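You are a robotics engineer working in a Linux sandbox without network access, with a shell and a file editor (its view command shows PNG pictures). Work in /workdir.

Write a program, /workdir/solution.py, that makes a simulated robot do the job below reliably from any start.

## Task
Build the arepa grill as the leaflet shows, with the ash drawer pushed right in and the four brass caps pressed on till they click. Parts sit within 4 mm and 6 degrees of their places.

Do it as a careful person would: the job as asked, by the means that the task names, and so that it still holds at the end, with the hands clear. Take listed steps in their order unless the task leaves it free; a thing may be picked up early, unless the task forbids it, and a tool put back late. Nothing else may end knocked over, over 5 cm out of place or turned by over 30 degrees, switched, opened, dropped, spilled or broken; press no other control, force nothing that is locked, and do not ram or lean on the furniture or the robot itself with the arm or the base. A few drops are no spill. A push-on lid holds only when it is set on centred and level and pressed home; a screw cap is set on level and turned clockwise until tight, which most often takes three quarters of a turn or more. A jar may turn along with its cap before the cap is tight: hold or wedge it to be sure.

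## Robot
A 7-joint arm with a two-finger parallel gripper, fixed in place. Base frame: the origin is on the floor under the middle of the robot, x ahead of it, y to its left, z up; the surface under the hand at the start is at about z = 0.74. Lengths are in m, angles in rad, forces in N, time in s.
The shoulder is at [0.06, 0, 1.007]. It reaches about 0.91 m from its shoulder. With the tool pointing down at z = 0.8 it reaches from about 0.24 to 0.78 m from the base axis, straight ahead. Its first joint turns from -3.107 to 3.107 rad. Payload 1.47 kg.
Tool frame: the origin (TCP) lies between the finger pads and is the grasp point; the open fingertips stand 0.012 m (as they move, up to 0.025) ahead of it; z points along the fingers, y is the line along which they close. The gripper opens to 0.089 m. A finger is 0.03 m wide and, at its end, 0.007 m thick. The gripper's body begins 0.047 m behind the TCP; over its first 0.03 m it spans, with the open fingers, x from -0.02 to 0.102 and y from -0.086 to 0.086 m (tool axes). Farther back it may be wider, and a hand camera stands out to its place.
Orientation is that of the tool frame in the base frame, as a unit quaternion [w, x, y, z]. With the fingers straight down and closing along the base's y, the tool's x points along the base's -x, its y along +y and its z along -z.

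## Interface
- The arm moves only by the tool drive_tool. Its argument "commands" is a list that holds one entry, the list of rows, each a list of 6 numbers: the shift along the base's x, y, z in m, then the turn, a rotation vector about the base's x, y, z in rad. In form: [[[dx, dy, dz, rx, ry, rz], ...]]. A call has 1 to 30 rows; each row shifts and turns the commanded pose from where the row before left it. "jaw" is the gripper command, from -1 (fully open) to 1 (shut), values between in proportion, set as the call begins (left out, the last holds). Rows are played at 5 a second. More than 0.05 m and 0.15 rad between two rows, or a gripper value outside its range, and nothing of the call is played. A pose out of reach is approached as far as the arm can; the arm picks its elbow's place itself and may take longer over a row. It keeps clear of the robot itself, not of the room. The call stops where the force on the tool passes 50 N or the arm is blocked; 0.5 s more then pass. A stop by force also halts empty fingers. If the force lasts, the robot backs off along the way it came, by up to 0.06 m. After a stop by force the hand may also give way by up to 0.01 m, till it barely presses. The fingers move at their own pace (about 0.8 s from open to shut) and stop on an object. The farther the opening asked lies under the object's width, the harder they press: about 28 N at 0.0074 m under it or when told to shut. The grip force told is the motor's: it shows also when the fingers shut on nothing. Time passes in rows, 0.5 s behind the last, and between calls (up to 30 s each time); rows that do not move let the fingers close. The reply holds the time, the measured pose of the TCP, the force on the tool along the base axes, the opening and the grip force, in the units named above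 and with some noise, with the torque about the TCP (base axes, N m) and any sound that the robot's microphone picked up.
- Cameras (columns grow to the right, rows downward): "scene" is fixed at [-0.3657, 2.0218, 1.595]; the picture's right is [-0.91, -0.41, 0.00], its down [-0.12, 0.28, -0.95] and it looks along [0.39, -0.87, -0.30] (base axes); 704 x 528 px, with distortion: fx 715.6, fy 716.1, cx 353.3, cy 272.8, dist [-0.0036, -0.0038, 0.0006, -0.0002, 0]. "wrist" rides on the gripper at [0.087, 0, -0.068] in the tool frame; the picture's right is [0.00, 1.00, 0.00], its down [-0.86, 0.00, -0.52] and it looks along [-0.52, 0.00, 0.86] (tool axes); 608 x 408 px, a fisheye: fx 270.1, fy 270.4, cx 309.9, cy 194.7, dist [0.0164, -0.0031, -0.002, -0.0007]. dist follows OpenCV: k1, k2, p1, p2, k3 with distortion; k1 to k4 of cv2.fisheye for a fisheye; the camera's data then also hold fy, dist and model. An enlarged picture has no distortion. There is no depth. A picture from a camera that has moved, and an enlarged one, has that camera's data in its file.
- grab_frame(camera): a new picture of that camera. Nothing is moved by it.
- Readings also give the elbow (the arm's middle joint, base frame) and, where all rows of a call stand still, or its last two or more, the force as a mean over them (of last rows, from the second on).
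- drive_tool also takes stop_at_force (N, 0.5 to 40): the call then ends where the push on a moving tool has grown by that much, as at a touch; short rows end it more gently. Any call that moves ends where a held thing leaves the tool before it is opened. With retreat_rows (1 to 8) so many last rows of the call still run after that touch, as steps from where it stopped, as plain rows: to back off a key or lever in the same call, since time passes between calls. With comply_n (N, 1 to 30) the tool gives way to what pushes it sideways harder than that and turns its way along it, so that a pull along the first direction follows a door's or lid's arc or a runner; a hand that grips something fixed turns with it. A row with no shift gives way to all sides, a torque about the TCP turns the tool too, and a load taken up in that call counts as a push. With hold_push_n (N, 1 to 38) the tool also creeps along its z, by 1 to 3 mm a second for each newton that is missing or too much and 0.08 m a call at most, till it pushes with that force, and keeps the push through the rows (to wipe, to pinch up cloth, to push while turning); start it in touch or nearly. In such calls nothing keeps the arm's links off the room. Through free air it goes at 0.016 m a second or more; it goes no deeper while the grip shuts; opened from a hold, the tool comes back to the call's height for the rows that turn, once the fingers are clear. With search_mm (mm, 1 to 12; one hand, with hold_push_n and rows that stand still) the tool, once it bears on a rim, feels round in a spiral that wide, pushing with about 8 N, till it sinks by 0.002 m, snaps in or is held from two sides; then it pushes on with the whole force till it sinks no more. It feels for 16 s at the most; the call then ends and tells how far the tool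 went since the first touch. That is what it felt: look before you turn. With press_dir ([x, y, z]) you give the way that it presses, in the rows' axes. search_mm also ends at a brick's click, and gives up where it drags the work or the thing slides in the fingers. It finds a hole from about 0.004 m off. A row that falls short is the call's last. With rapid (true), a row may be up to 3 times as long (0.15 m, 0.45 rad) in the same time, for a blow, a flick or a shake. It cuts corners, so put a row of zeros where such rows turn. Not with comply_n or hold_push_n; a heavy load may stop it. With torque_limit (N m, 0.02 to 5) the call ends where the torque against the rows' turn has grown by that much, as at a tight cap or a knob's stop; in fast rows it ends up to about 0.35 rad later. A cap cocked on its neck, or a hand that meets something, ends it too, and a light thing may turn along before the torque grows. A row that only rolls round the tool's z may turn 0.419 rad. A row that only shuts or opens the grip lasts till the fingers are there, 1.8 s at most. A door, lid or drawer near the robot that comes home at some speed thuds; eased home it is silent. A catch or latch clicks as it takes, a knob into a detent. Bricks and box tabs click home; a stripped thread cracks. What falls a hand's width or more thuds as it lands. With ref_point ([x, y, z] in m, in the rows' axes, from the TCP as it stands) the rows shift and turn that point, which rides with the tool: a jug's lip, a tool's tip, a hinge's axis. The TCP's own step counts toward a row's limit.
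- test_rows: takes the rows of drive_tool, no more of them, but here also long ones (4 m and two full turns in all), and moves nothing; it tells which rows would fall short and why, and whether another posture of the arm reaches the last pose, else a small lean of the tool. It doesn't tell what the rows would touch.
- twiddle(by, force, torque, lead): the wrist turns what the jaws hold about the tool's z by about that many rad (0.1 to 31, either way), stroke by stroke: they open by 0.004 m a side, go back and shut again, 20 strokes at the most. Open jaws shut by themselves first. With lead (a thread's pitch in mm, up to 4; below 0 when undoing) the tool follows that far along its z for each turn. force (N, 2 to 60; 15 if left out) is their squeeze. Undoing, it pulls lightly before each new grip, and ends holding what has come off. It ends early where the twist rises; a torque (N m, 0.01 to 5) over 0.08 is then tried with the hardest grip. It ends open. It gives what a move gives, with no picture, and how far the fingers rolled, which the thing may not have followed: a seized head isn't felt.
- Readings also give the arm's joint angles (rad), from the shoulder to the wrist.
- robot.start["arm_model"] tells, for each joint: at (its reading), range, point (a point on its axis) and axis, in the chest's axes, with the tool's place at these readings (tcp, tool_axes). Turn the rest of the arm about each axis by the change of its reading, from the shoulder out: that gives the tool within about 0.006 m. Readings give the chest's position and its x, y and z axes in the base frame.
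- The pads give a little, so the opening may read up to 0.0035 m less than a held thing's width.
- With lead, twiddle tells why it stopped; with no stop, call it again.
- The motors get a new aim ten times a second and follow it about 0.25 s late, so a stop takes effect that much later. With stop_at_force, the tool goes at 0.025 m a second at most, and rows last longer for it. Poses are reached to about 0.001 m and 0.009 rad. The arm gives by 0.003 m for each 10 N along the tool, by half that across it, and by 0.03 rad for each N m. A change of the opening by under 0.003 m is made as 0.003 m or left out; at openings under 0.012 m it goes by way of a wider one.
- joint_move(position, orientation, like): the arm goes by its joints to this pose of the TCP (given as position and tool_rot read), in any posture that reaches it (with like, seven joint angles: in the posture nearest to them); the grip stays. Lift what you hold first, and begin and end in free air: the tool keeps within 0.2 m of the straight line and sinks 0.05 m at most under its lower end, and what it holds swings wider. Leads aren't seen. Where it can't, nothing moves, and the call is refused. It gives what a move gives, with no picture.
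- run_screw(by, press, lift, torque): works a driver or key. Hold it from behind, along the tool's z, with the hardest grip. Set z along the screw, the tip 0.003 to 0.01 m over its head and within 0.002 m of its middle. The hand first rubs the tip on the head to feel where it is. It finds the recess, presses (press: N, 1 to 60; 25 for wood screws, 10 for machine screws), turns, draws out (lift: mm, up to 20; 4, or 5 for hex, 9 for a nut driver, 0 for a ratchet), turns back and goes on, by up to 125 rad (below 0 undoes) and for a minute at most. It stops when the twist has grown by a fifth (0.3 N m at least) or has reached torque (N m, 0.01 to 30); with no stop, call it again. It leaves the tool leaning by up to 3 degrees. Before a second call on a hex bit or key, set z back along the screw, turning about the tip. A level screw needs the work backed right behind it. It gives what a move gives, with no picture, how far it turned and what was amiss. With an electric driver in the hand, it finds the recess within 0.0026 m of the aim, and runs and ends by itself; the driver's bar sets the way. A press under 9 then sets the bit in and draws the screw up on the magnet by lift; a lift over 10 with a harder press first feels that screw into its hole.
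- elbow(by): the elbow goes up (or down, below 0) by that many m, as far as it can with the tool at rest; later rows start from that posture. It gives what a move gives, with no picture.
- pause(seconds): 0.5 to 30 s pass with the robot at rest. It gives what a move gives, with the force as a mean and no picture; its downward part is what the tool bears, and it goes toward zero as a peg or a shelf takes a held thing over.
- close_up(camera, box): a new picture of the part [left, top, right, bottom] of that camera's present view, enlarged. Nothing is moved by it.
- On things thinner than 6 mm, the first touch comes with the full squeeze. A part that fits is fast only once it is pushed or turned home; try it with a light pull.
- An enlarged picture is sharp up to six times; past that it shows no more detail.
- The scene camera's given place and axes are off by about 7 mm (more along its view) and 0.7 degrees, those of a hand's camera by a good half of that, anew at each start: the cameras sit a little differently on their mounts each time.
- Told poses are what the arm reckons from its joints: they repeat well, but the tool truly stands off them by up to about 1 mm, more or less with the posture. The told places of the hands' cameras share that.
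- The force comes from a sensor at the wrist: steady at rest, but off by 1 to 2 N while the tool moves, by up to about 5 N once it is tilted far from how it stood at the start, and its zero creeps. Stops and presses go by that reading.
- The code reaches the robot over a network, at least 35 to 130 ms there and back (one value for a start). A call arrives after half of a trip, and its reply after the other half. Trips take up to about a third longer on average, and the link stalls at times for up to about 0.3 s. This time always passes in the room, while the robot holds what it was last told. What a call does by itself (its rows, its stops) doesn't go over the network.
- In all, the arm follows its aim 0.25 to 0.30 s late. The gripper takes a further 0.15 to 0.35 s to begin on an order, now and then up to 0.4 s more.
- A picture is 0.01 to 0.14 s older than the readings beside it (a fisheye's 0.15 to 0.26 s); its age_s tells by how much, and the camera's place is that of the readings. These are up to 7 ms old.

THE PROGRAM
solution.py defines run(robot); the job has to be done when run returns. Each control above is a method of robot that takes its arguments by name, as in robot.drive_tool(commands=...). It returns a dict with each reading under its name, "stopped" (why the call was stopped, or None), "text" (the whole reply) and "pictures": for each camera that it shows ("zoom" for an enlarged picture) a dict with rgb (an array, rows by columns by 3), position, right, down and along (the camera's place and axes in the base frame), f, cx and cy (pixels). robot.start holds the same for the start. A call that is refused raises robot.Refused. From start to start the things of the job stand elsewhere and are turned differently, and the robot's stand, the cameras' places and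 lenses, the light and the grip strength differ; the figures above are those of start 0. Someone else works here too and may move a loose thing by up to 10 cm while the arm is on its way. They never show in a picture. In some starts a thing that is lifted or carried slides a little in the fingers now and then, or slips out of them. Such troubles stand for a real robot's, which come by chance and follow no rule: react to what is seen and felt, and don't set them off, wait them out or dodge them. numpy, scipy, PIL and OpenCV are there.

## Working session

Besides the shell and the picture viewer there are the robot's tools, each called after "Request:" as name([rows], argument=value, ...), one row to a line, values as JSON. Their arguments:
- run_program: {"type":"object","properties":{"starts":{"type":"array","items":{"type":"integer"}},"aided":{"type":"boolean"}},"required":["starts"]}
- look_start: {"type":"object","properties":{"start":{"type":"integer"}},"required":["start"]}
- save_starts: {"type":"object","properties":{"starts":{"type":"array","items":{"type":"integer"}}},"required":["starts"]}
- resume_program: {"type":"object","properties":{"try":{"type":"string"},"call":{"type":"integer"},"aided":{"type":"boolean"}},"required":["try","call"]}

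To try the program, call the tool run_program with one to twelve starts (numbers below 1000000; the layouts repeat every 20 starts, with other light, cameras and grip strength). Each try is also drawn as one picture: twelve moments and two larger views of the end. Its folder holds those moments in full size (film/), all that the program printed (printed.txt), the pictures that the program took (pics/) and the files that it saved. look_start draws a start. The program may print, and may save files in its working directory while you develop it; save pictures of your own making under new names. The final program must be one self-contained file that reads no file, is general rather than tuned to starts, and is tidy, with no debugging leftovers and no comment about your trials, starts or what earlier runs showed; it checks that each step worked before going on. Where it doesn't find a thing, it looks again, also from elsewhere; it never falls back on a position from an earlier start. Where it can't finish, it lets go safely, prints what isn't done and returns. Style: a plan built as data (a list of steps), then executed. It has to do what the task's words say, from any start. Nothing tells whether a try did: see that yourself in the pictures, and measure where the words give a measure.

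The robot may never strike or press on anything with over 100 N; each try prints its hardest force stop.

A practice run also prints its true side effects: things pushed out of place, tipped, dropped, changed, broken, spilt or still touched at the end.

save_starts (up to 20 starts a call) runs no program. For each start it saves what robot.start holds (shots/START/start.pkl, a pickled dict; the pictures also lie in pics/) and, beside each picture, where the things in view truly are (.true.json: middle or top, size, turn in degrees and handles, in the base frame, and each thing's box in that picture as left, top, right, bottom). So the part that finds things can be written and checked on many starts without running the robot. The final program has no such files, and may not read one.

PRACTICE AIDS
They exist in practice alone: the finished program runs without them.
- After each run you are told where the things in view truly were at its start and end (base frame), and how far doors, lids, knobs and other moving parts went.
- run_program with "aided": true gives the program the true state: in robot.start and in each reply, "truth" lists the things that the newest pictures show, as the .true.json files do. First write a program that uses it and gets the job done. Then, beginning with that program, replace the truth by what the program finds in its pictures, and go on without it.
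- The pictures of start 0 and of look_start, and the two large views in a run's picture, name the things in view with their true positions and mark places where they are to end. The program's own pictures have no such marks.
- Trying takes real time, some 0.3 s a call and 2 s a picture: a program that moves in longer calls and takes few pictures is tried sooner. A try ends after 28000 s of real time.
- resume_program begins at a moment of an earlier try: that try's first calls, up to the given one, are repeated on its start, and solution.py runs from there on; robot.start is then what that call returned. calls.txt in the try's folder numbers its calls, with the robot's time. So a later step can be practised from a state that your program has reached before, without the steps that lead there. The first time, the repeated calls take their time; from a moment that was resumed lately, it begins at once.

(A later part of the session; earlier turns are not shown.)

```bash
cd /workdir; sed -n 1,330p src/50_job.py
```

```text
# -------------------------------------------------------------------------------------- the job

BENCH_HEIGHT = 0.74
CRUISE = 0.165
DRAWER_PUSH = grips((0, -93.3, 5), [-90], 0, 0, (-18,))[0].pose


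def spreads(*rows):
    """Expected shifts (millimetres) and turns (degrees) of a thing: the usual ones, then wider ones."""
    return np.array(rows) * np.repeat([MM, DEG], 3)


FROM_ABOVE = spreads([7, 7, 0, 0, 0, 3.5], [16, 16, 0, 0, 0, 8])
UNDERFOOT = spreads([2.5, 2.5, 0, 0, 0, 1.2], [8, 8, 0, 0, 0, 4])
LYING = spreads([4, 4, 1, 0, 0, 2], [12, 12, 1, 0, 0, 6])
STANDING = spreads([3, 3, 0.7, 1.2, 0.7, 1.5], [5, 5, 3, 3, 2, 3])
CRADLED = spreads([0.8, 1.5, 0.3, 0, 0, 0.3], [2, 3, 1, 0.5, 0, 1])
IN_HAND = spreads([1.2, 0.7, 1.5, 0.7, 0.6, 0.7], [1.2, 0.7, 9, 0.7, 0.6, 0.7], [4, 0.7, 4, 1, 3, 1], [9, 0.7, 9, 1, 9, 1])
AT_REST = {"post": STANDING, "side panel": STANDING, "end panel": STANDING, "bar": CRADLED,
           "drawer": LYING, "grate": LYING, "cap": LYING * [1, 1, 1, 0, 0, 0]}
SEARCH_PLACES = np.array(list(itertools.product((0.42, 0.68), (-0.5, -0.25, 0, 0.25, 0.5))))


def lies_in(pose, seat):
    distance, angle = apart(pose, seat)
    return distance < 4 * MM and angle < 5 * DEG


def between_rails(pose):
    """Whether the drawer, so posed in the base, can be pushed the rest of its way."""
    aside, out, above = np.abs(pose - DRAWER_SEAT)[:3, 3]
    return aside < 8 * MM and out < DRAWER_RUN - 10 * MM and above < 12 * MM and apart(pose, DRAWER_SEAT)[1] < 10 * DEG


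class Builder:
    """Carries out the steps of the plan."""

    def __init__(self, robot):
        self.arm, self.scene = Arm(robot), Scene(BENCH_HEIGHT)
        self.base, self.fitted = None, []
        # The part that is being dealt with, its grip, where it was and what carried it, and its seat in the base.
        self.part = self.held_by = self.taken_from = self.taken_off = self.seat = None
        self.astray = False

    # ------------------------------------------------------------------------------ getting about

    def raised(self, tool, clearance=CRUISE):
        """The pose, lifted till the hand is so far above the bench."""
        lowest = arm_points(tool, self.arm.opening)[0][:, 2].min()
        return pulled_in(shift(z=max(self.scene.height + clearance - lowest, 0)) @ tool)

    def detour(self, goal):
        """Poses by which a small held part goes round other things, among which it would be hard to get at if it fell."""
        held, direct = self.held, self.arm.poses_through([goal], 0.5)
        if not held or held.shape.radius > 70 * MM:
            return []
        grasp = held.local @ shift(*held.shape.middle)
        corners = over_bare_bench(self.scene, held.middle(), (goal @ grasp)[:3, 3], without=[held])
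        run, low = np.cumsum(np.linalg.norm(np.diff(corners, axis=0), axis=1)), min(self.arm.aim[2, 3], goal[2, 3])
        tools = [direct[round(part / run[-1] * (len(direct) - 1))] for part in run[:-1]]
        return [shift(*corner - (tool @ grasp)[:2, 3], low - tool[2, 3]) @ tool for corner, tool in zip(corners[1:], tools)]

    def crossing(self, goal):
        """Poses that lead from above the tool to above a goal. The empty hand goes over the whole kit; a
        part is carried no higher than the things on its way demand."""
        arm, scene, held = self.arm, self.scene, self.held
        poses = np.array([pulled_in(pose) for pose in arm.poses_through([*self.detour(goal), goal], 0.6 if held else 0.9)])
        floor = np.maximum(cv2.dilate(scene.relief(without=[held]), disc(20 * MM)) + 20 * MM, 0 if held else CRUISE)
        load = apply(held.local, held.shape.skin(8 * MM)) if held else np.zeros((0, 3))
        ways = [np.vstack([arm_points(pose, arm.opening)[0], apply(pose, load)]) for pose in poses]
        lacking = np.array([(scene.height + values_at(floor, way) - way[:, 2]).max() for way in ways])
        lacking[[0, -1]] = np.maximum(lacking[[0, -1]], 0)
        least = poses[:, 2, 3] + lacking
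        arch = np.minimum(np.maximum.accumulate(least), np.maximum.accumulate(least[::-1])[::-1])
        count = np.arange(len(arch))
        poses[:, 2, 3] = (arch - 25 * MM * np.maximum(np.abs(count - count[:, None]) - 1, 0)).max(axis=1)
        return [pulled_in(pose) for pose in poses]

    def travel(self, goal, opening=None):
        """Rises, crosses the bench, and comes down to a pose."""
        arm = self.arm
        if arm.cramped or arm.twisted and not self.held:
            self.unfold()
        if self.held:
            opening = None
            arm.lift_elbow()
        if opening is not None and abs(opening - arm.opening) > 2 * MM:
            arm.move(self.raised(arm.aim))
        arm.move(*self.crossing(goal), goal, pace=0.9 if self.held else 1.0, opening=opening)

    def unfold(self):
        """Rises well clear of the bench, bit by bit if a joint is at its end, and gives the arm its plainest posture."""
        arm = self.arm
        for _ in range(30):
            with suppress(OutOfReach):
                arm.move(self.raised(arm.aim), self.raised(arm.aim, 0.34 if self.held else 0.28))
                out = bearing(arm.pose)
                return arm.unfold(hand(apply(flat(*SHOULDER[:2], self.scene.height, out), [0.44, 0, 0.35]), out))
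            arm.lift_elbow()
        raise Trouble("the arm cannot rise")

    def vantage(self, pose, height):
        """A pose from which the camera looks down on a place; the more steeply, the farther out it is."""
        out = bearing(pose)
        lean = np.interp(np.linalg.norm(pose[:2, 3] - SHOULDER[:2]), [0.33, 0.5], [0, CAMERA_SLANT])
        spot = apply(flat(*pose[:2, 3], self.scene.height, out), [-0.02 - 0.09 * lean, 0, height])
        return self.raised(hand(spot, out, lean))

    def three_sides(self, place):
        """Poses from which the camera looks down on a place from three sides."""
        out = np.linalg.norm(place[:2] - SHOULDER[:2])
        middle = flat(*SHOULDER[:2], 0, bearing(shift(*place))) @ shift(x=np.clip(out, 0.47, 0.7))
        return [self.vantage(middle @ shift(*offset), 0.24) for offset in ((0, 0.11), (-0.1 if out > 0.6 else 0.1, 0), (0, -0.11))]

    def standpoint(self, part, tool):
        """Where to look at a part from, with the fingers drawn back to this pose: a panel is hard to judge edge-on."""
        sides = [shift(z=12 * MM) @ tool @ shift(y=y) for y in (-40 * MM, 40 * MM)]
        return min(sides, key=lambda side: abs(stretch(side) - 0.4)) if "panel" in part.name else tool

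    # ------------------------------------------------------------------------------------ looking

    def sight(self, thing, view, choices, pivot=None):
        """Fits a thing, with all that it carries, to a view; tells how surely it is there, if at all."""
        shape, others = self.scene.group_shape(thing), self.scene.solids(without=self.scene.group(thing))
        best, gain = Fit(thing.pose, 0.0, 0), 0.14 if thing is self.held else 0.07
        for spread in choices:
            if best.support < PLAINLY_SEEN:
                found = fit(shape, thing.pose, [view], spread, others, pivot)
                best = found if found.support > best.support + gain else best
        if best.support > thing.least_support:
            thing.pose = best.pose
            return best.support
        return 0.0

    def close_up(self, thing, margin=8):
        return self.arm.look_at(np.vstack([other.corners() for other in self.scene.group(thing)]), margin)

    def sight_part(self, part):
        """Whether a part is seen from here, about where it should be."""
        if part.carrier is None:
            return self.sight(part, self.close_up(part), LYING, level_axes(part.shape, part.pose))
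        return self.sight(part, self.close_up(part), AT_REST[part.name])

    def glance(self, thing, turns=(0,)):
        """Whether a thing lies on the bench about where it was, after one of the turns, as seen from here."""
        view, last, found = self.close_up(thing, 14), thing.pose, []
        for angle in turns:
            thing.pose = last @ turn(z=angle * DEG)
            found.append((self.sight(thing, view, FROM_ABOVE, level_axes(thing.shape, thing.pose)), thing.pose))
        support, thing.pose = max(found, key=lambda pair: pair[0])
        return support > 0

    def inspect(self, thing, turns=(0,)):
        """The same, as seen from right above it."""
        self.travel(self.vantage(thing.pose, 0.26 if thing is self.base and self.fitted else 0.22), FULL_OPENING)
        return self.glance(thing, turns)

    def tour(self, stations, look):
        """The views that look gives at each of the stations, from the nearer end on."""
        views, nearer_last = [], apart(self.arm.pose, stations[-1])[0] < apart(self.arm.pose, stations[0])[0]
        for station in stations[::-1] if nearer_last else stations:
            self.travel(station, FULL_OPENING)
            views.append(look())
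        return views

    def scan(self):
        """Views of the whole bench from above."""
        stations = [hand((0.52, y, self.scene.height + 0.37), 0, CAMERA_SLANT) for y in np.linspace(0.44, -0.44, 5)]
        return self.tour(stations, self.arm.look)

    def locate(self, thing, turns=(0,)):
        """Finds a thing on the bench: where it was, else round about, else anywhere."""
        last, others = thing.pose, self.scene.solids(without=self.scene.group(thing))
        if self.inspect(thing, turns):
            return
        if thing.name in RESTS:
            return self.hunt(thing)
        for look_round in (lambda: [self.arm.look()], self.scan):
            found = Bench(look_round(), self.scene.height).find(thing.name, self.scene.group_shape(thing), others)
            for thing.pose in sorted(found[:4], key=lambda pose: apart(pose, last)[0] > 0.15)[:3]:
                if self.inspect(thing, LOOKALIKES.get(thing.name, [0])):
                    return
        thing.pose = last
        raise Trouble(f"the {thing.name} was not found")

    def hunt(self, part, guesses=()):
        """Finds a part that has fallen or been moved, however it lies: round where it was, else farther off."""
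        finder, last = Finder(self.scene, part), part.middle()[:2]
        farther = [place for place in SEARCH_PLACES if values_at(self.scene.to_edge, place) > -50 * MM]
        for place in last, *sorted(farther, key=lambda place: np.linalg.norm(place - last)):
            finds = finder.likeliest(self.tour(self.three_sides(place), self.arm.look), place, [part.pose, *guesses])
            if finds:
                middle = apply(finds[0].pose, part.shape.middle)
                views = self.tour(self.three_sides(middle), lambda: self.arm.look_at(middle + (part.shape.radius + 0.02) * box(1, 1, 0)))
                support, pose = finder.surest(finds, views)
                if support > (0.37 if place is last else 0.55):
                    part.carrier, part.local, part.least_support = None, pose, min(SEEN, support - 0.15)
                    return
        raise Trouble(f"the {part.name} was not found")

    def look_round_base(self):
        """Makes sure of where the base is, and of the loose parts near it."""
        self.locate(self.base)
        near = [part for part in self.scene.named("grate", "cap", "drawer")
                if part.carrier is None and apart(part.pose, self.base.pose)[0] < 0.3]
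        for part in [part for part in near if not self.glance(part)]:
            self.locate(part)

    def calibrate(self):
        """Learns how the camera sits on the hand, and, by touch, how high the bench is."""
        arm, base, views = self.arm, self.base, []
        out = bearing(base.pose)
        for yaw, lean in ((-90 * DEG, 0), (0, 0), (90 * DEG, 0), (0, CAMERA_SLANT)):
            spot = apply(flat(*base.pose[:3, 3], out + yaw), [-0.02 - 0.04 * lean, 0, 0.22 - 0.05 * lean])
            self.travel(pulled_in(hand(spot, out + yaw, lean)), FULL_OPENING)
            views.append(self.close_up(base, 14))
        _, base.pose, support = fit_mount(views, base.shape, base.pose)
        if support < SEEN:
            raise Trouble("the base is not where it was")
        touch = hand(apply(base.pose, [0, 0, PLATE_TOP * MM + fingertip(0)]), out)
        self.travel(shift(z=15 * MM) @ touch, 0.0)
        untouched = arm.feel(shift(z=-7 * MM) @ touch, 4, stride=1.5 * MM)
        error = arm.pose[2, 3] - touch[2, 3]
        arm.move(shift(z=40 * MM) @ touch)
        if untouched or abs(error) > 6 * MM:
            raise Trouble("the base was not felt where it was seen")
        self.scene.height += error
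        arm.mount_error, base.pose, _ = fit_mount(views, base.shape, shift(z=error) @ base.pose)

    def survey(self):
        """Finds all the parts, and what else is on the bench."""
        scene = self.scene = Scene(self.scene.height)

        def add(name):
            for pose in bench.find(name, loaded_shape(name, PACKED.get(name, ())), scene.solids()):
                thing = Thing(name, pose)
                scene.things += [thing, *(Thing(part, pose @ place, thing) for part, place in PACKED.get(name, ()))]
                return thing
            raise Trouble(f"the {name} was not found")

        views = self.scan()
        bench = Bench(views, scene.height)
        self.base = add("base")
        self.calibrate()
        for view in views:
            view.pose = view.told @ self.arm.mount_error
        bench = Bench(views, scene.height)
        found = [add(name) for name in ("rack", "grate", "drawer", "holder")]
        caps = bench.caps(scene.solids())[:4]
        if len(caps) < 4:
            raise Trouble("not all the caps were found")
        scene.things += [Thing("cap", pose) for pose in caps]
        top, clutter = bench.top_and_clutter(scene.solids())
        scene.to_edge, scene.to_clutter = distance_from(~top), distance_from(clutter)
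        for thing in *found, self.base:
            self.locate(thing, LOOKALIKES.get(thing.name, [0]))

    # ------------------------------------------------------------------------ taking and leaving

    def reach_in(self, tool):
        """Brings the open fingers from just behind a pose to it."""
        self.arm.settle(tool @ BACK_OFF)
        if not self.arm.feel(tool, 8):
            self.arm.move(tool @ BACK_OFF, pace=0.4)
            raise Trouble("the fingers met something")

    def pinch(self, grip):
        self.arm.grip(0)
        if not 0.4 * grip.width < self.arm.opening or abs(self.arm.opening - grip.width) > 4 * MM:
            self.open_and_leave(grip)
            raise Trouble("the fingers did not close on the part")

    def open_and_leave(self, grip):
        self.arm.grip(min(max(grip.opening, self.arm.opening + 4 * MM), FULL_OPENING))
        self.arm.move(pulled_in(self.arm.aim @ BACK_OFF), pace=0.4)

    @property
    def held(self):
        return self.part if self.part and self.part.carrier is self.arm else None

    @property
    def lost_hold(self):
        return self.held is not None and self.arm.opening < 0.4 * self.held_by.width

    def take(self, part, grip):
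        """Picks a part up. A grip that fails is less likely to be chosen again."""
        arm, carrier = self.arm, part.carrier
        self.part, self.held_by, self.taken_from, self.taken_off = part, grip, part.pose, carrier
        part.failed_grips[id(grip)] += 2
        self.travel(self.standpoint(part, part.pose @ grip.pose @ BACK_OFF), grip.opening)
        if not self.sight_part(part):
            if carrier:
                self.locate(carrier)
            self.astray = apart(self.taken_from, part.pose)[0] < 4 * MM
            raise Trouble(f"the {part.name} was not where it had been")
        self.taken_from, self.astray = part.pose, carrier is None
        self.reach_in(part.pose @ grip.pose)
        self.pinch(grip)
        part.carrier, part.local, part.least_support = arm, inv(grip.pose), SEEN
        arm.sounds, self.astray = "", False
        if not arm.feel(shift(z=KINDS[part.name].lift) @ arm.aim, 30) and not self.lost_hold:
            arm.feel(self.holding(self.taken_from), 10)
            self.let_go(carrier)
            raise Trouble(f"the {part.name} did not come free")
        part.failed_grips[id(grip)] -= 2
        self.check_grip()

    def let_go(self, carrier=None):
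        self.held.hand_over(carrier)
        self.open_and_leave(self.held_by)

    def check_grip(self):
        if self.lost_hold:
            raise Trouble(f"the {self.held.name} slipped out of the fingers")

    def holding(self, pose):
        """The tool's pose that gives the held part this pose."""
        return pose @ inv(self.held.local)

    def check_hold(self, view):
        plumb = inv(self.held.pose) @ hand(self.arm.pose[:3, 3], heading(self.arm.pose))
        if not self.sight(self.held, view, IN_HAND, pivot=plumb):
            raise Trouble(f"the {self.held.name} is not seen in the fingers")

    def put_down(self, pose, carrier=None):
        """Lowers the held part to a pose, or till it bears on something, and lets go."""
        self.travel(self.holding(shift(z=40 * MM) @ pose))
        self.arm.feel(self.holding(shift(z=-4 * MM) @ pose), 4)
        self.check_grip()
```

```bash
cd /workdir; sed -n 331,660p src/50_job.py
```

```text
        self.let_go(carrier)

    def square_up(self):
        """Presses the edge of a panel that is held by its faces on the bench, so that it turns level again."""
        arm, scene, part = self.arm, self.scene, self.held
        part.local, others = inv(self.held_by.pose), scene.solids(without=[part])
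        for spot in free_spots(scene, part, np.eye(4), working_area([self.base.pose])[1]):
            if handy(self.holding(spot)) and usable(scene, arm.opening, self.holding(spot), others, 0.18):
                arm.move(self.raised(arm.aim, 0.26), pace=0.5)
                self.travel(self.holding(shift(z=0.18) @ spot))
                arm.move(self.holding(shift(z=60 * MM) @ spot), pace=0.5)
                if not arm.feel(self.holding(shift(z=-15 * MM) @ spot), 15):
                    part.pose = shift(z=scene.height - part.pose[2, 3]) @ part.pose
                return arm.move(shift(z=0.18) @ arm.aim, pace=0.5)

    def shift_part(self, part, move):
        """Moves a part to a spot on the bench, and sees how it has come to lie."""
        turned_over, self.seat = part.pose[2, :3] @ move.release[2, :3] < np.cos(30 * DEG), None
        self.take(part, move.grip)
        self.put_down(move.release)
        part.pose = move.spot
        if turned_over or not self.inspect(part):
            self.astray = True
            self.recover()

    def shove(self, part):
        """Pushes a part that cannot be gripped to where there is more room, and sees how it has come to lie."""
        for start, end in shoves(self.scene, part):
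            self.part, self.taken_from, self.seat, self.astray = part, part.pose, None, True
            self.travel(start @ BACK_OFF, 0.0)
            self.reach_in(start)
            self.arm.feel(end, 8)
            part.pose = shift(*self.arm.pose[:3, 3] - start[:3, 3]) @ part.pose
            self.arm.move(shift(*5 * MM * unit(start[:3, 3] - end[:3, 3])) @ self.arm.aim @ BACK_OFF, pace=0.4)
            return self.recover()
        self.scene.berth = max(self.scene.berth - 15 * MM, -20 * MM)
        raise Trouble(f"there is no grip for the {part.name}")

    def recover(self):
        """Puts down a part that is of no use as it is held, and looks for one that has gone astray."""
        part, grip = self.part, self.held_by
        if self.lost_hold:
            part.hand_over(None)
            self.astray = True
            self.arm.grip(grip.opening)
        elif self.held:
            part.failed_grips[id(grip)] += 2
            if "panel" in part.name and self.seat is not None:
                if grip.width < 4 * MM:
                    self.square_up()
            elif self.seat is None or part.failed_grips[id(grip)] > 2:
                spots = [self.taken_from]
                if self.taken_off:
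                    spots = free_spots(self.scene, part, RESTS[part.name][-1], working_area([self.base.pose])[1]) + spots
                self.astray = True
                self.put_down(spots[0])
        if self.astray:
            self.hunt(part, [self.taken_from] + ([] if self.seat is None else [self.base.pose @ self.seat]))
            self.astray = False

    # ----------------------------------------------------------------------------------- the base

    def clear_way(self, route):
        """Moves loose parts out of the way of the base, of the drawer, and of the hand."""
        swept, beside = working_area(route)
        for part in self.scene.named("grate", "cap"):
            if part.carrier is None and (self.scene.cover([part]) & (swept | beside if part.name == "cap" else swept)).any():
                move = first_move(self.scene, part, swept | beside, lambda spot: True)
                if not move:
                    self.shove(part)
                    raise Trouble(f"the {part.name} could not be lifted out of the way")
                self.shift_part(part, move)

    def drag(self, sense, leg):
        """Draws the base along a leg of its route, as far as one grip allows."""
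        arm, base, scene = self.arm, self.base, self.scene
        others, way = scene.solids(without=scene.group(base)), unit(leg[-1][:3, 3] - leg[0][:3, 3])

        def merit(grip):
            tools = [pose @ grip.pose for pose in leg]
            free = list(itertools.takewhile(lambda tool: usable(scene, grip.opening, tool, others, 0), tools))
            lever = 0 if sense else np.cross(way, tools[0][:3, 3] - leg[0][:3, 3])[2]
            roll = max(abs(wrist_roll(tool)) for tool in tools)
            return len(free) - 20 * abs(lever) - 0.1 * roll - 10 * base.failed_grips[id(grip)], grip, free

        options = [merit(grip) for grip in rib_grips(sense) if usable(scene, grip.opening, base.pose @ grip.entry, scene.solids(), 0)]
        _, grip, tools = max(options, key=lambda option: option[0], default=(0, None, []))
        if len(tools) < 3:
            raise Trouble("the base cannot be gripped")
        self.travel(base.pose @ grip.entry @ BACK_OFF, grip.opening)
        if not self.sight(base, self.close_up(base), UNDERFOOT):
            return
        self.reach_in(base.pose @ grip.entry)
        if not sense:
            self.pinch(grip)
            tools.append(shift(*7 * MM * unit(tools[-1][:3, 3] - tools[-3][:3, 3])) @ tools[-1])
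        try:
            pressed = [shift(z=-2 * MM * abs(sense)) @ tool for tool in tools]
            arm.feel(pressed[0], 35)
            for first in range(1, len(pressed), 5):
                some = pressed[first:first + 5]
                rows = [step_between(*pair) / 2 for pair in zip([arm.aim, *some], some) for _ in range(2)]
                if not arm.drive(rows, stop_at_force=35) or sense and abs(arm.torque[2]) < 0.15:
                    break
            else:
                arm.drive([STILL] * 3)
        finally:
            moved = arm.pose @ inv(grip.pose)
            base.pose = flat(*moved[:2, 3], scene.height, yaw_of(moved))
            if sense:
                arm.feel(arm.aim @ inv(grip.pose) @ grip.entry, 15)
            self.open_and_leave(grip)
        distance, angle = apart(base.pose, leg[0])
        if distance < 6 * MM and angle < 2 * DEG:
            base.failed_grips[id(grip)] += 1
            raise Trouble("the base did not follow")

    def place_base(self):
        """Brings the base to where the arm can work all round it, and clears the drawer's lane."""
        for number in range(1, 13):
            self.look_round_base()
            legs = base_route(self.scene, reluctance=0.5 * number)
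            self.clear_way([self.base.pose, *(pose for _, leg in legs for pose in leg)])
            if not legs:
                return
            self.drag(*legs[0])
        raise Trouble("the base could not be brought into place")

    def clear_lane(self):
        self.look_round_base()
        self.clear_way([self.base.pose])

    # ---------------------------------------------------------------------------- fitting a part

    def at(self, seat, out=0.0, height=0.0):
        """The tool's pose that holds the part so far out of, and above, its seat."""
        return self.holding(self.base.pose @ shift(y=-out, z=height) @ seat)

    def short_of(self, seat):
        """How far the part still is from its seat, along the base's axes."""
        return (inv(self.base.pose) @ self.part.pose)[:3, 3] - seat[:3, 3]

    def line_up(self, seat, out, height):
        """Carries the held part to a pose off its seat, and sights it and the grill there."""
        part, base = self.held, self.base
        self.travel(self.at(seat, out, height))
        around = np.vstack([apply(base.pose @ seat, part.shape.corners), part.corners()])
        view = self.arm.look_at(np.vstack([around + side for side in box(25, 25, 0) * MM]))
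        self.check_hold(view)
        if not self.sight(base, view, UNDERFOOT, pivot=shift(*seat[:3, 3])):
            self.locate(base)
            raise Trouble("the base is not where it was")

    def lower_in(self, seat):
        """Lowers the held part into its seat, and lets go once it is felt to be there."""
        arm, part, mouth = self.arm, self.held, KINDS[self.held.name].mouth
        self.line_up(seat, 0, mouth + 20 * MM)
        arm.settle(self.at(seat, height=mouth + 10 * MM))
        arm.feel(self.at(seat, height=-6 * MM), 10, stride=4 * MM)
        self.check_grip()
        short = self.short_of(seat)[2]
        if short > KINDS[part.name].play:
            arm.feel(shift(z=mouth + 20 * MM - short) @ arm.aim, 30)
            raise Trouble(f"the {part.name} did not go down")
        self.let_go(self.base)
        self.check_place()

    def slide_in(self, seat):
        """Sets the drawer down before the grill, and runs it in between the rails."""
        arm = self.arm
        self.line_up(seat, DRAWER_RUN + 10 * MM, 100 * MM)
        arm.lift_elbow()
        arm.move(self.at(seat, DRAWER_RUN + 10 * MM, 30 * MM), pace=0.7)
        arm.settle(self.at(seat, DRAWER_RUN, 15 * MM))
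        arm.feel(self.at(seat, DRAWER_RUN, 1 * MM), 4)
        arm.feel(self.at(seat, 6 * MM, 1 * MM), 10)
        self.check_grip()
        if -self.short_of(seat)[1] > KINDS["drawer"].play:
            arm.feel(self.at(seat, DRAWER_RUN + 10 * MM, 2 * MM), 30)
            raise Trouble("the drawer did not go in")
        self.let_go(self.base)

    def push(self, contact, way, run, force, done):
        """Pushes with shut fingers, from so far before the pose where they should meet resistance, deeper and
        deeper till done holds for how far before it they are; tells whether it came to that."""
        arm, start = self.arm, shift(*-run * way) @ contact
        if apart(arm.aim, start @ BACK_OFF)[0] > 60 * MM:
            self.travel(start @ BACK_OFF, 0.0)
        arm.move(start @ BACK_OFF, opening=0.0, pace=0.5)
        arm.move(start, pace=0.4)
        for depth in 10 * MM, 20 * MM, 32 * MM:
            arm.feel(shift(*depth * way) @ contact, force, stride=2 * MM)
            home = done((contact[:3, 3] - arm.pose[:3, 3]) @ way)
            if home:
                break
        arm.move(start, start @ BACK_OFF, pace=0.4)
        return home

    def push_drawer(self):
        run = 25 * MM - self.short_of(self.seat)[1]
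        if not self.push(self.base.pose @ self.seat @ DRAWER_PUSH, self.base.pose[:3, 1], run, 10, lambda short: short < 4 * MM):
            self.look_again("did not go right in")
        self.check_place()

    def press_cap(self):
        contact = hand(apply(self.base.pose @ self.seat, [0, 0, CAP_TOP * MM + fingertip(0)]), heading(self.arm.aim))
        if not self.push(contact, np.array([0, 0, -1.0]), 12 * MM, 40, lambda short: "snap" in self.arm.sounds):
            self.look_again("did not click")

    def look_again(self, fault):
        """Reports a fault of the part that is being fitted, and sees to it that the part is looked for."""
        self.astray = True
        self.locate(self.base)
        raise Trouble(f"the {self.part.name} {fault}")

    def spares(self, name):
        """The parts of that name that are still to be fitted: one that is being dealt with, then the nearest."""
        return sorted((part for part in self.scene.named(name) if part not in self.fitted),
                      key=lambda part: (part is not self.part, np.linalg.norm(part.pose[:2, 3] - SHOULDER[:2])))

    def fetch(self, name, goals):
        """Takes a spare part with a grip that also serves at one of the goals; lays it more handily first, if need be."""
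        scene, choices, kept_free = self.scene, KINDS[name].grips, working_area([self.base.pose])[1]
        bend = -15 * DEG if name in ("side panel", "end panel", "drawer") else WELL_BENT
        for _ in range(5):
            for part in self.spares(name):
                choice = choose_grip(scene, part, choices, goals, bend=bend)
                if choice:
                    self.seat = inv(self.base.pose) @ choice[1]
                    return self.take(part, choice[0])
                move = first_move(scene, part, kept_free, lambda spot: choose_grip(scene, part, choices, goals, spot, bend))
                if move:
                    self.shift_part(part, move)
                    break
            else:
                loose = [part for part in self.spares(name) if part.carrier is None]
                if not loose:
                    break
                self.shove(loose[0])
        raise Trouble(f"there is no grip for the {name}")

    def check_place(self):
        """Checks by sight that the part sits in its seat."""
        part = self.part
        part.carrier, part.local = self.base, self.seat
        if self.arm.opening < self.held_by.width:
            self.arm.grip(self.held_by.opening)
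        self.arm.settle(self.standpoint(part, self.arm.aim))
        if not self.sight_part(part) or not lies_in(part.local, self.seat):
            self.look_again("is not seen in its place")
        part.local = self.seat

    def mount(self, name, seat, way, finish):
        """Brings a part to its seat in the given way, unless it has been found there after trouble, and finishes it."""
        seats, found_in = [seat @ turn(z=angle * DEG) for angle in KINDS[name].turns], []
        if not self.held and self.part in self.spares(name):
            pose = inv(self.base.pose) @ self.part.pose
            found_in = [seat for seat in seats if lies_in(pose, seat) or name == "drawer" and between_rails(pose)]
        if found_in:
            self.seat = found_in[0]
        else:
            if not self.held:
                self.fetch(name, [self.base.pose @ seat for seat in seats])
            way(self, self.seat)
        if finish:
            finish(self)
        self.part.carrier, self.part.local = self.base, self.seat
        self.fitted.append(self.part)

    def withdraw(self):
        self.locate(self.base)

    def give_up(self):
        """Puts back what is held, and takes the hand out of the way."""
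        with suppress(Trouble, self.arm.robot.Refused):
            if self.held and not self.lost_hold:
                self.put_down(self.taken_from, self.taken_off)
        with suppress(Trouble, self.arm.robot.Refused):
            self.arm.grip(min(self.arm.opening + 20 * MM, FULL_OPENING))
            self.arm.move(self.raised(self.arm.aim, 0.25), pace=0.5)

    def attempt(self, step):
        """Carries out a step, and tries again after trouble till the same one keeps coming up; tells whether it was done."""
        troubles = Counter()
        while max(troubles.values(), default=0) < 4 and troubles.total() < 12:
            try:
                self.recover()
                step.action(self, *step.arguments)
                return True
            except (Trouble, self.arm.robot.Refused) as trouble:
                print(f"{step.title}: {trouble}")
                troubles[str(trouble)] += 1
        return False


Step = namedtuple("Step", "title action arguments", defaults=[()])
POST_FOOT = SOCKET_TOP - TENON
CORNERS = [(x, y) for y in (SOCKET_Y, -SOCKET_Y) for x in (-SOCKET_X, SOCKET_X)]


def mounting(name, places, way, finish=None):
    """The steps that fit a part in each of the places."""
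    return [Step(f"{name} {number} of {len(places)}", Builder.mount, (name, part_pose(*place), way, finish))
            for number, place in enumerate(places, 1)]


PLAN = [
    Step("unfolding the arm", Builder.unfold),
    Step("finding the parts", Builder.survey),
    Step("base", Builder.place_base),
    *mounting("post", [(x, y, POST_FOOT) for x, y in CORNERS], Builder.lower_in),
    *mounting("side panel", [(0, y, SOCKET_TOP) for y in (SOCKET_Y, -SOCKET_Y)], Builder.lower_in),
    *mounting("end panel", [(x, 0, SOCKET_TOP, 90) for x in (-SOCKET_X, SOCKET_X)], Builder.lower_in),
    Step("clearing the drawer's lane", Builder.clear_lane),
    *mounting("drawer", [(0, STOP_Y - 2.5 - DRAWER_BACK, PLATE_TOP)], Builder.slide_in, Builder.push_drawer),
    *mounting("grate", [(0, 0, SOCKET_TOP + LEDGE_TOP)], Builder.lower_in),
    *mounting("bar", [(x, 0, SOCKET_TOP + NOTCH_FLOOR + 5) for x in NOTCHES], Builder.lower_in),
    *mounting("cap", [(x, y, POST_FOOT + POST_TOP) for x, y in CORNERS], Builder.lower_in, Builder.press_cap),
    Step("withdrawing", Builder.withdraw),
]


def run(robot):
    builder = Builder(robot)
    for number, step in enumerate(PLAN):
        if not builder.attempt(step):
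            builder.give_up()
            print("Not done:", ", ".join(step.title for step in PLAN[number:]))
            return
```

```bash
cd /workdir; ls runs | tail -14; ls runs/019_start93 | head -30; ls runs/019_start93/film | head -20; cat dev/h4.py; cat dev/spy.py; cat dev/fl.py; cat dev/g4.py
```

```text
018_start90
018_start91
019_start100
019_start101
019_start103
019_start106
019_start92
019_start93
019_start94
019_start95
019_start96
019_start97
019_start98
019_start99
calls.txt
film
film.png
pics
printed.txt
s001.pkl
s002.pkl
s003.pkl
s004.pkl
s005.pkl
s006.pkl
s007.pkl
s008.pkl
s009.pkl
s010.pkl
s011.pkl
s012.pkl
s013.pkl
s014.pkl
s015.pkl
s016.pkl
s017.pkl
s018.pkl
s019.pkl
s020.pkl
s021.pkl
s022.pkl
s023.pkl
s024.pkl
s025.pkl
00_0s.png
01_43s.png
02_91s.png
03_115s.png
04_168s.png
05_233s.png
06_326s.png
07_454s.png
08_636s.png
09_752s.png
10_885s.png
11_1029s.png

# ---- harness: lets go of parts on the way; the real recovery follows
_H={'done':set(),'rng':None}
_ODDS={'post':.55,'drawer':.7,'cap':.65,'bar':.12,'grate':.35}
_travel0=Builder.travel
def _travel(b,goal,opening=None):
    part=b.held; arm=b.arm
    if _H['rng'] is None: _H['rng']=np.random.default_rng(int(arm.robot.start['pictures']['wrist']['rgb'].astype(np.int64).sum()))
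    rng=_H['rng']
    if part and id(part) not in _H['done']:
        _H['done'].add(id(part))
        if rng.random()<_ODDS.get(part.name,0):
            arm.lift_elbow(); rows=arm.rows_through([*b.crossing(goal),goal],.9); k=int(rng.uniform(0,1)*len(rows))
            if k>2: arm.drive(rows[:k-2])
            arm.drive(rows[max(k-2,0):k+1]+[STILL]*3,jaw=1-2*(b.held_by.width+.005)/FULL_OPENING); arm.aim=arm.pose
            print(f"  HARNESS drop {part.name} row {k}/{len(rows)} at {_f(part.middle()-[0,0,b.scene.height],d=0)}")
            arm.grip(0); raise Trouble('harness drop')
    return _travel0(b,goal,opening)
Builder.travel=_travel

# ---- development only: logging
import pickle as _pk, time as _time
_T0=_time.time()
_S={'n':0,'robot':None,'fits':[],'calls':0,'clock':0,'truth':None}
def _f(a,k=1000,d=1): return '['+' '.join(f'{x*k:.{d}f}' for x in a)+']'
_read0=Arm.read
def _read(self,reply):
    _read0(self,reply); _S['clock']=reply.get('clock',0)
    extra={k:v for k,v in reply.items() if 'sound' in k or 'heard' in k}
    if reply.get('stopped') or extra or 'out of reach' in reply['text']:
        print(f"    c{_S['calls']} t{_S['clock']:.0f} at {_f(reply['position'])} F{_f(self.force,1)} w{self.opening*1000:.1f} {'touch' if 'as much as was asked' in (reply.get('stopped') or '') else reply.get('stopped')} {extra or ''}",'OUT OF REACH' if 'out of reach' in reply['text'] else '')
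    new={k for k in set(reply)-_S.setdefault('keys',set(reply)) if not k.startswith(('stopped in','mean','joints all'))}
    if new: print('    new keys',{k:reply[k] for k in new if k!='pictures'}); _S['keys']|=new
Arm.read=_read
class _Robot:
    def __init__(s,r): s._r=r; s.start=r.start; s.Refused=r.Refused
    def __getattr__(s,n):
        f=getattr(s._r,n)
        def g(**k):
            _S['calls']+=1; r=f(**k)
            if 'truth' in r: _S['truth']=r['truth']
            for w in ('click','thud','crack','heard','sound'):
                if w in r['text'].lower(): print(f"    c{_S['calls']} SOUND",[l for l in r['text'].splitlines() if w in l.lower()]); break
            open('texts.txt','a').write(f"--{_S['calls']} {n} { {a:b for a,b in k.items() if a!='commands'} }\n{r['text']}\n")
            return r
        return g
_sight0=Builder.sight
def _sight(self,thing,view,spread,pivot=None,**k):
    before=thing.pose; rs=[]
    global fit
    f0=fit
    def f1(*a,**kk):
        r=f0(*a,**kk); rs.append(r); return r
    fit=f1
    try: ok=_sight0(self,thing,view,spread,pivot,**k)
    finally: fit=f0
    r=min(rs,key=lambda r:np.abs(r.pose-thing.pose).sum()) if ok else max(rs,key=lambda r:r.support)
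    P=np.eye(4) if pivot is None else pivot
    d=step_between(np.eye(4),inv(before@P)@r.pose@P); _S['n']+=1
    tr=''
    if _S['truth']:
        c=apply(r.pose,thing.shape.middle); key={'side panel':'notched','end panel':'ledged'}.get(thing.name,thing.name)
        ts=[t for t in _S['truth'] if key in t['name']]
        if ts:
            t=min(ts,key=lambda t:np.linalg.norm(c-t['centre'])); tr=f" vs truth {_f(c-t['centre'])} yaw {wrap(yaw_of(r.pose)/DEG-t['yaw'],90):.1f} tilt {t['tilt']}"
            if thing is self.held: tr+=f" slid {_f(self.arm.pose[:3,:3].T@(t['centre']-apply(self.arm.pose@inv(self.held_by.pose),thing.shape.middle)))}"
    print(f"  s{_S['n']} c{_S['calls']} {thing.name}{' (held)' if thing is self.held else ''} sup {'>'.join('%.2f'%x.support for x in rs)}/{r.samples}{'' if ok else ' UNSEEN'} d{_f(d[:3])}{_f(d[3:],1/DEG)}{tr}")
    _pk.dump(dict(name=thing.name,rgb=cv2.imencode('.jpg',view.rgb,[1,97])[1],focal=view.focal,centre=view.centre,fisheye=view.fisheye,pose=view.pose,told=view.told,tool=self.arm.pose,opening=self.arm.opening,
        before=before,after=r.pose,spread=spread,pivot=pivot,group=[(t.name,inv(thing.pose)@t.pose) for t in self.scene.group(thing)],
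        others=[(t.name,t.pose) for t in self.scene.things if t not in self.scene.group(thing)]),open(f"s{_S['n']:03d}.pkl",'wb'))
    return ok
Builder.sight=_sight
def _wrap(cls,name,show):
    f=getattr(cls,name)
    def g(self,*a,**k):
        show(self,*a); return f(self,*a,**k)
    setattr(cls,name,g)
_wrap(Builder,'take',lambda s,p,g:print(f"  take {p.name} {_f(p.pose[:3,3])} cost {g.cost:.1f} lean {tilt_of(g.pose@turn(x=np.pi))/DEG:.0f} w {g.width*1e3:.0f} stretch {stretch(p.pose@g.pose):.3f} roll {wrist_roll(p.pose@g.pose)/DEG:.0f}"))
_wrap(Builder,'drag',lambda s,k,r:print(f"  drag {k} {len(r)} from {_f(r[0][:2,3])} {yaw_of(r[0])/DEG:.0f} to {_f(r[-1][:2,3])} {yaw_of(r[-1])/DEG:.0f}"))
_wrap(Builder,'let_go',lambda s,*a:print(f"  let go at {_f((inv(s.base.pose)@s.held.pose)[:3,3])} F{_f(s.arm.force,1)} w{s.arm.opening*1000:.1f}"))
_push0=Builder.push
def _push(self,c,w,r,f,done):
    def d(s): print(f"  push short {s*1000:.1f} F{_f(self.arm.force,1)} {self.arm.sounds}"); return done(s)
    return _push0(self,c,w,r,f,d)
Builder.push=_push
_wrap(Builder,'place_base',lambda s:print(f"  height {s.scene.height:.4f} mount {_f(s.arm.mount_error[:3,3])}"))
def _dump(b,**more):
    T=b.scene.things
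    _pk.dump(dict(height=b.scene.height,err=b.arm.mount_error,things=[(t.name,t.pose,None if t.carrier is None else 'arm' if t.carrier is b.arm else T.index(t.carrier)) for t in T],
        fitted=[T.index(t) for t in b.fitted],step=_S['step'],edge=b.scene.to_edge.astype(np.float16),clutter=b.scene.to_clutter.astype(np.float16),
        held=b.held and (T.index(b.held),tuple(b.held_by),b.taken_from,b.seat),part=b.part in T and T.index(b.part),**more),open(f"state_{_S['calls']:04d}.pkl",'wb'))
def _keep(b,v):
    return dict(rgb=cv2.imencode('.jpg',v.rgb,[1,97])[1],focal=v.focal,centre=v.centre,fisheye=v.fisheye,pose=v.pose,told=v.told,tool=b.arm.pose,opening=b.arm.opening,truth=_S['truth'])
_hunt0=Builder.hunt
def _hunt(b,part,guesses=()):
    _dump(b); T=b.scene.things; P=part.pose; call=_S['calls']; print(f"  HUNT {part.name} c{call} t{_S['clock']:.0f} from {_f(part.middle(),d=0)}")
    things=[(t.name,t.pose,T.index(t.carrier) if t.carrier in T else None) for t in T if t is not part]; vs=[]; log=[]
    f0,f2,v0=Finder.fit_fallen,Finder.fit_in_place,b.arm.view
    def logged(f,k):
        def g(self,*a):
            r=f(self,*a); log.append((len(vs),Fit(r[1],r[0],k))); return r
        return g
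    def v1(p):
        v=v0(p); vs.append(_keep(b,v)); return v
    Finder.fit_fallen,Finder.fit_in_place,b.arm.view=logged(f0,''),logged(f2,'*'),v1; found=None
    try: _hunt0(b,part,guesses); found=part.pose
    finally:
        Finder.fit_fallen,Finder.fit_in_place=f0,f2; del b.arm.view; true=None
        for n in sorted({n for n,_ in log}):
            rs=sorted((r for m,r in log if m==n),key=lambda r:-r.support); rs=[r for i,r in enumerate(rs) if all(apart(r.pose,q.pose)[0]>.006 or r.pose[:3,2]@q.pose[:3,2]<.9 for q in rs[:i])][:3]
            print(f"    views {n}:",' | '.join(f"{r.support:.2f}{r.samples} {_f(apply(r.pose,part.shape.middle)-[0,0,b.scene.height],d=0)} t{tilt_of(r.pose)/DEG:.0f}" for r in rs))
        key={'side panel':'notched','end panel':'ledged'}.get(part.name,part.name); ts=[t for v in vs for t in v['truth'] or [] if key in t['name']]
        if ts and found is not None:
            true=min(ts[::-1],key=lambda t:np.linalg.norm(part.middle()-t['centre'])); print(f"    vs truth {_f(part.middle()-true['centre'])} tilt {true['tilt']}")
        _pk.dump(dict(views=vs[:12],name=part.name,pose=P,true=true,found=found,guesses=list(guesses),height=b.scene.height,things=things,edge=b.scene.to_edge.astype(np.float16),clutter=b.scene.to_clutter.astype(np.float16)),open(f'fall{call:04d}.pkl','wb'))
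Builder.hunt=_hunt
_wrap(Builder,'shift_part',lambda s,p,m:print(f"  shift {p.name} tilt {tilt_of(p.pose)/DEG:.0f} to {_f(m.spot[:3,3],d=0)} tilt {tilt_of(m.spot)/DEG:.0f} drop {(m.release-m.spot)[2,3]*1e3:.0f} lean {180-tilt_of(p.pose@m.grip.pose)/DEG:.0f}>{180-tilt_of(m.release@m.grip.pose)/DEG:.0f} cpu{_time.process_time():.0f}"))
def _titled(step):
    def g(b,*a):
        print(f"== {step.title} c{_S['calls']} t{_S['clock']:.0f} cpu{_time.process_time():.0f} real{_time.time()-_T0:.0f} rss{__import__('resource').getrusage(0).ru_maxrss>>10}")
        _S['step']=_TITLES.index(step.title); _dump(b)
        return getattr(b,step.action.__name__)(*a)
    return step._replace(action=g)
_TITLES=[s.title for s in PLAN]
_el0=Arm.lift_elbow
_rd1=Arm.read
def _rd(self,r): _rd1(self,r); _S['J']=np.array(r['joint angles'])
Arm.read=_rd
def _el(self):
    c,t,J=_S['calls'],_S['clock'],_S['J']; _el0(self)
    if _S['calls']>c: print(f"  elbow c{c} {_S['clock']-t:.1f}s {_f(J,1/DEG,0)} > {_f(_S['J'],1/DEG,0)}")
Arm.lift_elbow=_el
_wrap(Builder,'unfold',lambda s:print(f"  unfold c{_S['calls']}"))
PLAN=[_titled(s) for s in PLAN]
_run0=run
def run(robot):
    _run0(_Robot(robot)); print(" "*2600+f"END c{_S['calls']} t{_S['clock']:.0f} cpu{_time.process_time():.0f} real{_time.time()-_T0:.0f} rss{__import__('resource').getrusage(0).ru_maxrss>>10}")
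# falls: python dev/fl.py [name] -> list;  fall(tag) loads one
exec(open('/workdir/dev/tools.py').read())
def dview(d):
    rgb=cv2.imdecode(d['rgb'],1) if d['rgb'].ndim<3 else d['rgb']
    v=View(dict(rgb=rgb,f=d['focal'][0],fy=d['focal'][1],cx=d['centre'][0],cy=d['centre'][1],position=d['told'][:3,3],right=d['told'][:3,0],down=d['told'][:3,1],along=d['told'][:3,2]),[(finger_shape(round(d['opening'],3)),d['tool'])],np.eye(4))
    v.fisheye=d['fisheye']; v.pose=d['pose']; v.tool=d['tool']; return v
FALLS=sorted(glob.glob('/workdir/runs/01[6-9]_*/fall*.pkl')+glob.glob('/workdir/runs/0[2-9]*/fall*.pkl'))
tag=lambda f:f.split('start')[1].replace('/fall','.')[:-4]
def fall(t):
    f=[f for f in FALLS if tag(f)==t][-1]; D=pickle.load(open(f,'rb')); D['V']=[dview(d) for d in D['views']]
    sc=Scene(D['height']); sc.to_edge=D['edge'].astype(float); sc.to_clutter=D['clutter'].astype(float)
    sc.things=[Thing(n,P) for n,P,c in D['things']]
    for t,(n,P,c) in zip(sc.things,D['things']):
        if isinstance(c,int): t.hand_over(sc.things[c if sc.things[c].name in('base','rack','holder') else c-1])
    D['scene']=sc; return D
# python dev/g4.py tags -> hunt offline, uncached, against the truth in the views
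exec(open('/workdir/dev/fl.py').read())
import time
for t in sys.argv[1:]:
    D=fall(t); sc=D['scene']; name=D['name']; sh=SHAPES[name]; t0=time.time(); part=Thing(name,D['pose']); F=Finder(sc,part)
    fs=F.likeliest(D['V'][:3],apply(D['pose'],sh.middle)[:2],[D['pose'],*D.get('guesses',[])])
    if not fs: print(t,name,'none',flush=True); continue
    c=apply(fs[0].pose,sh.middle); line=f"{t} {name} {fs[0].merit:.2f}+{fs[0].support:.2f} t{tilt_of(fs[0].pose)/DEG:.0f} {((c-[0,0,sc.height])*1e3).round()} n{len(fs)}"
    ts=[x for d in D['views'][:3] for x in d.get('truth') or [] if name in x['name']]
    if ts: x=min(ts,key=lambda x:np.linalg.norm(c-x['centre'])); line+=f" e{np.linalg.norm(c-x['centre'])*1e3:.0f} true tilt {x['tilt']}"
    z=sorted([f.fitter(f.pose,D['V'][3:6]) for f in fs],key=lambda x:-x[0]); line+=' > '+' '.join(f"{s:.2f}t{tilt_of(p)/DEG:.0f}" for s,p in z[:3])
    print(line,f'{time.time()-t0:.0f}s',flush=True)
```

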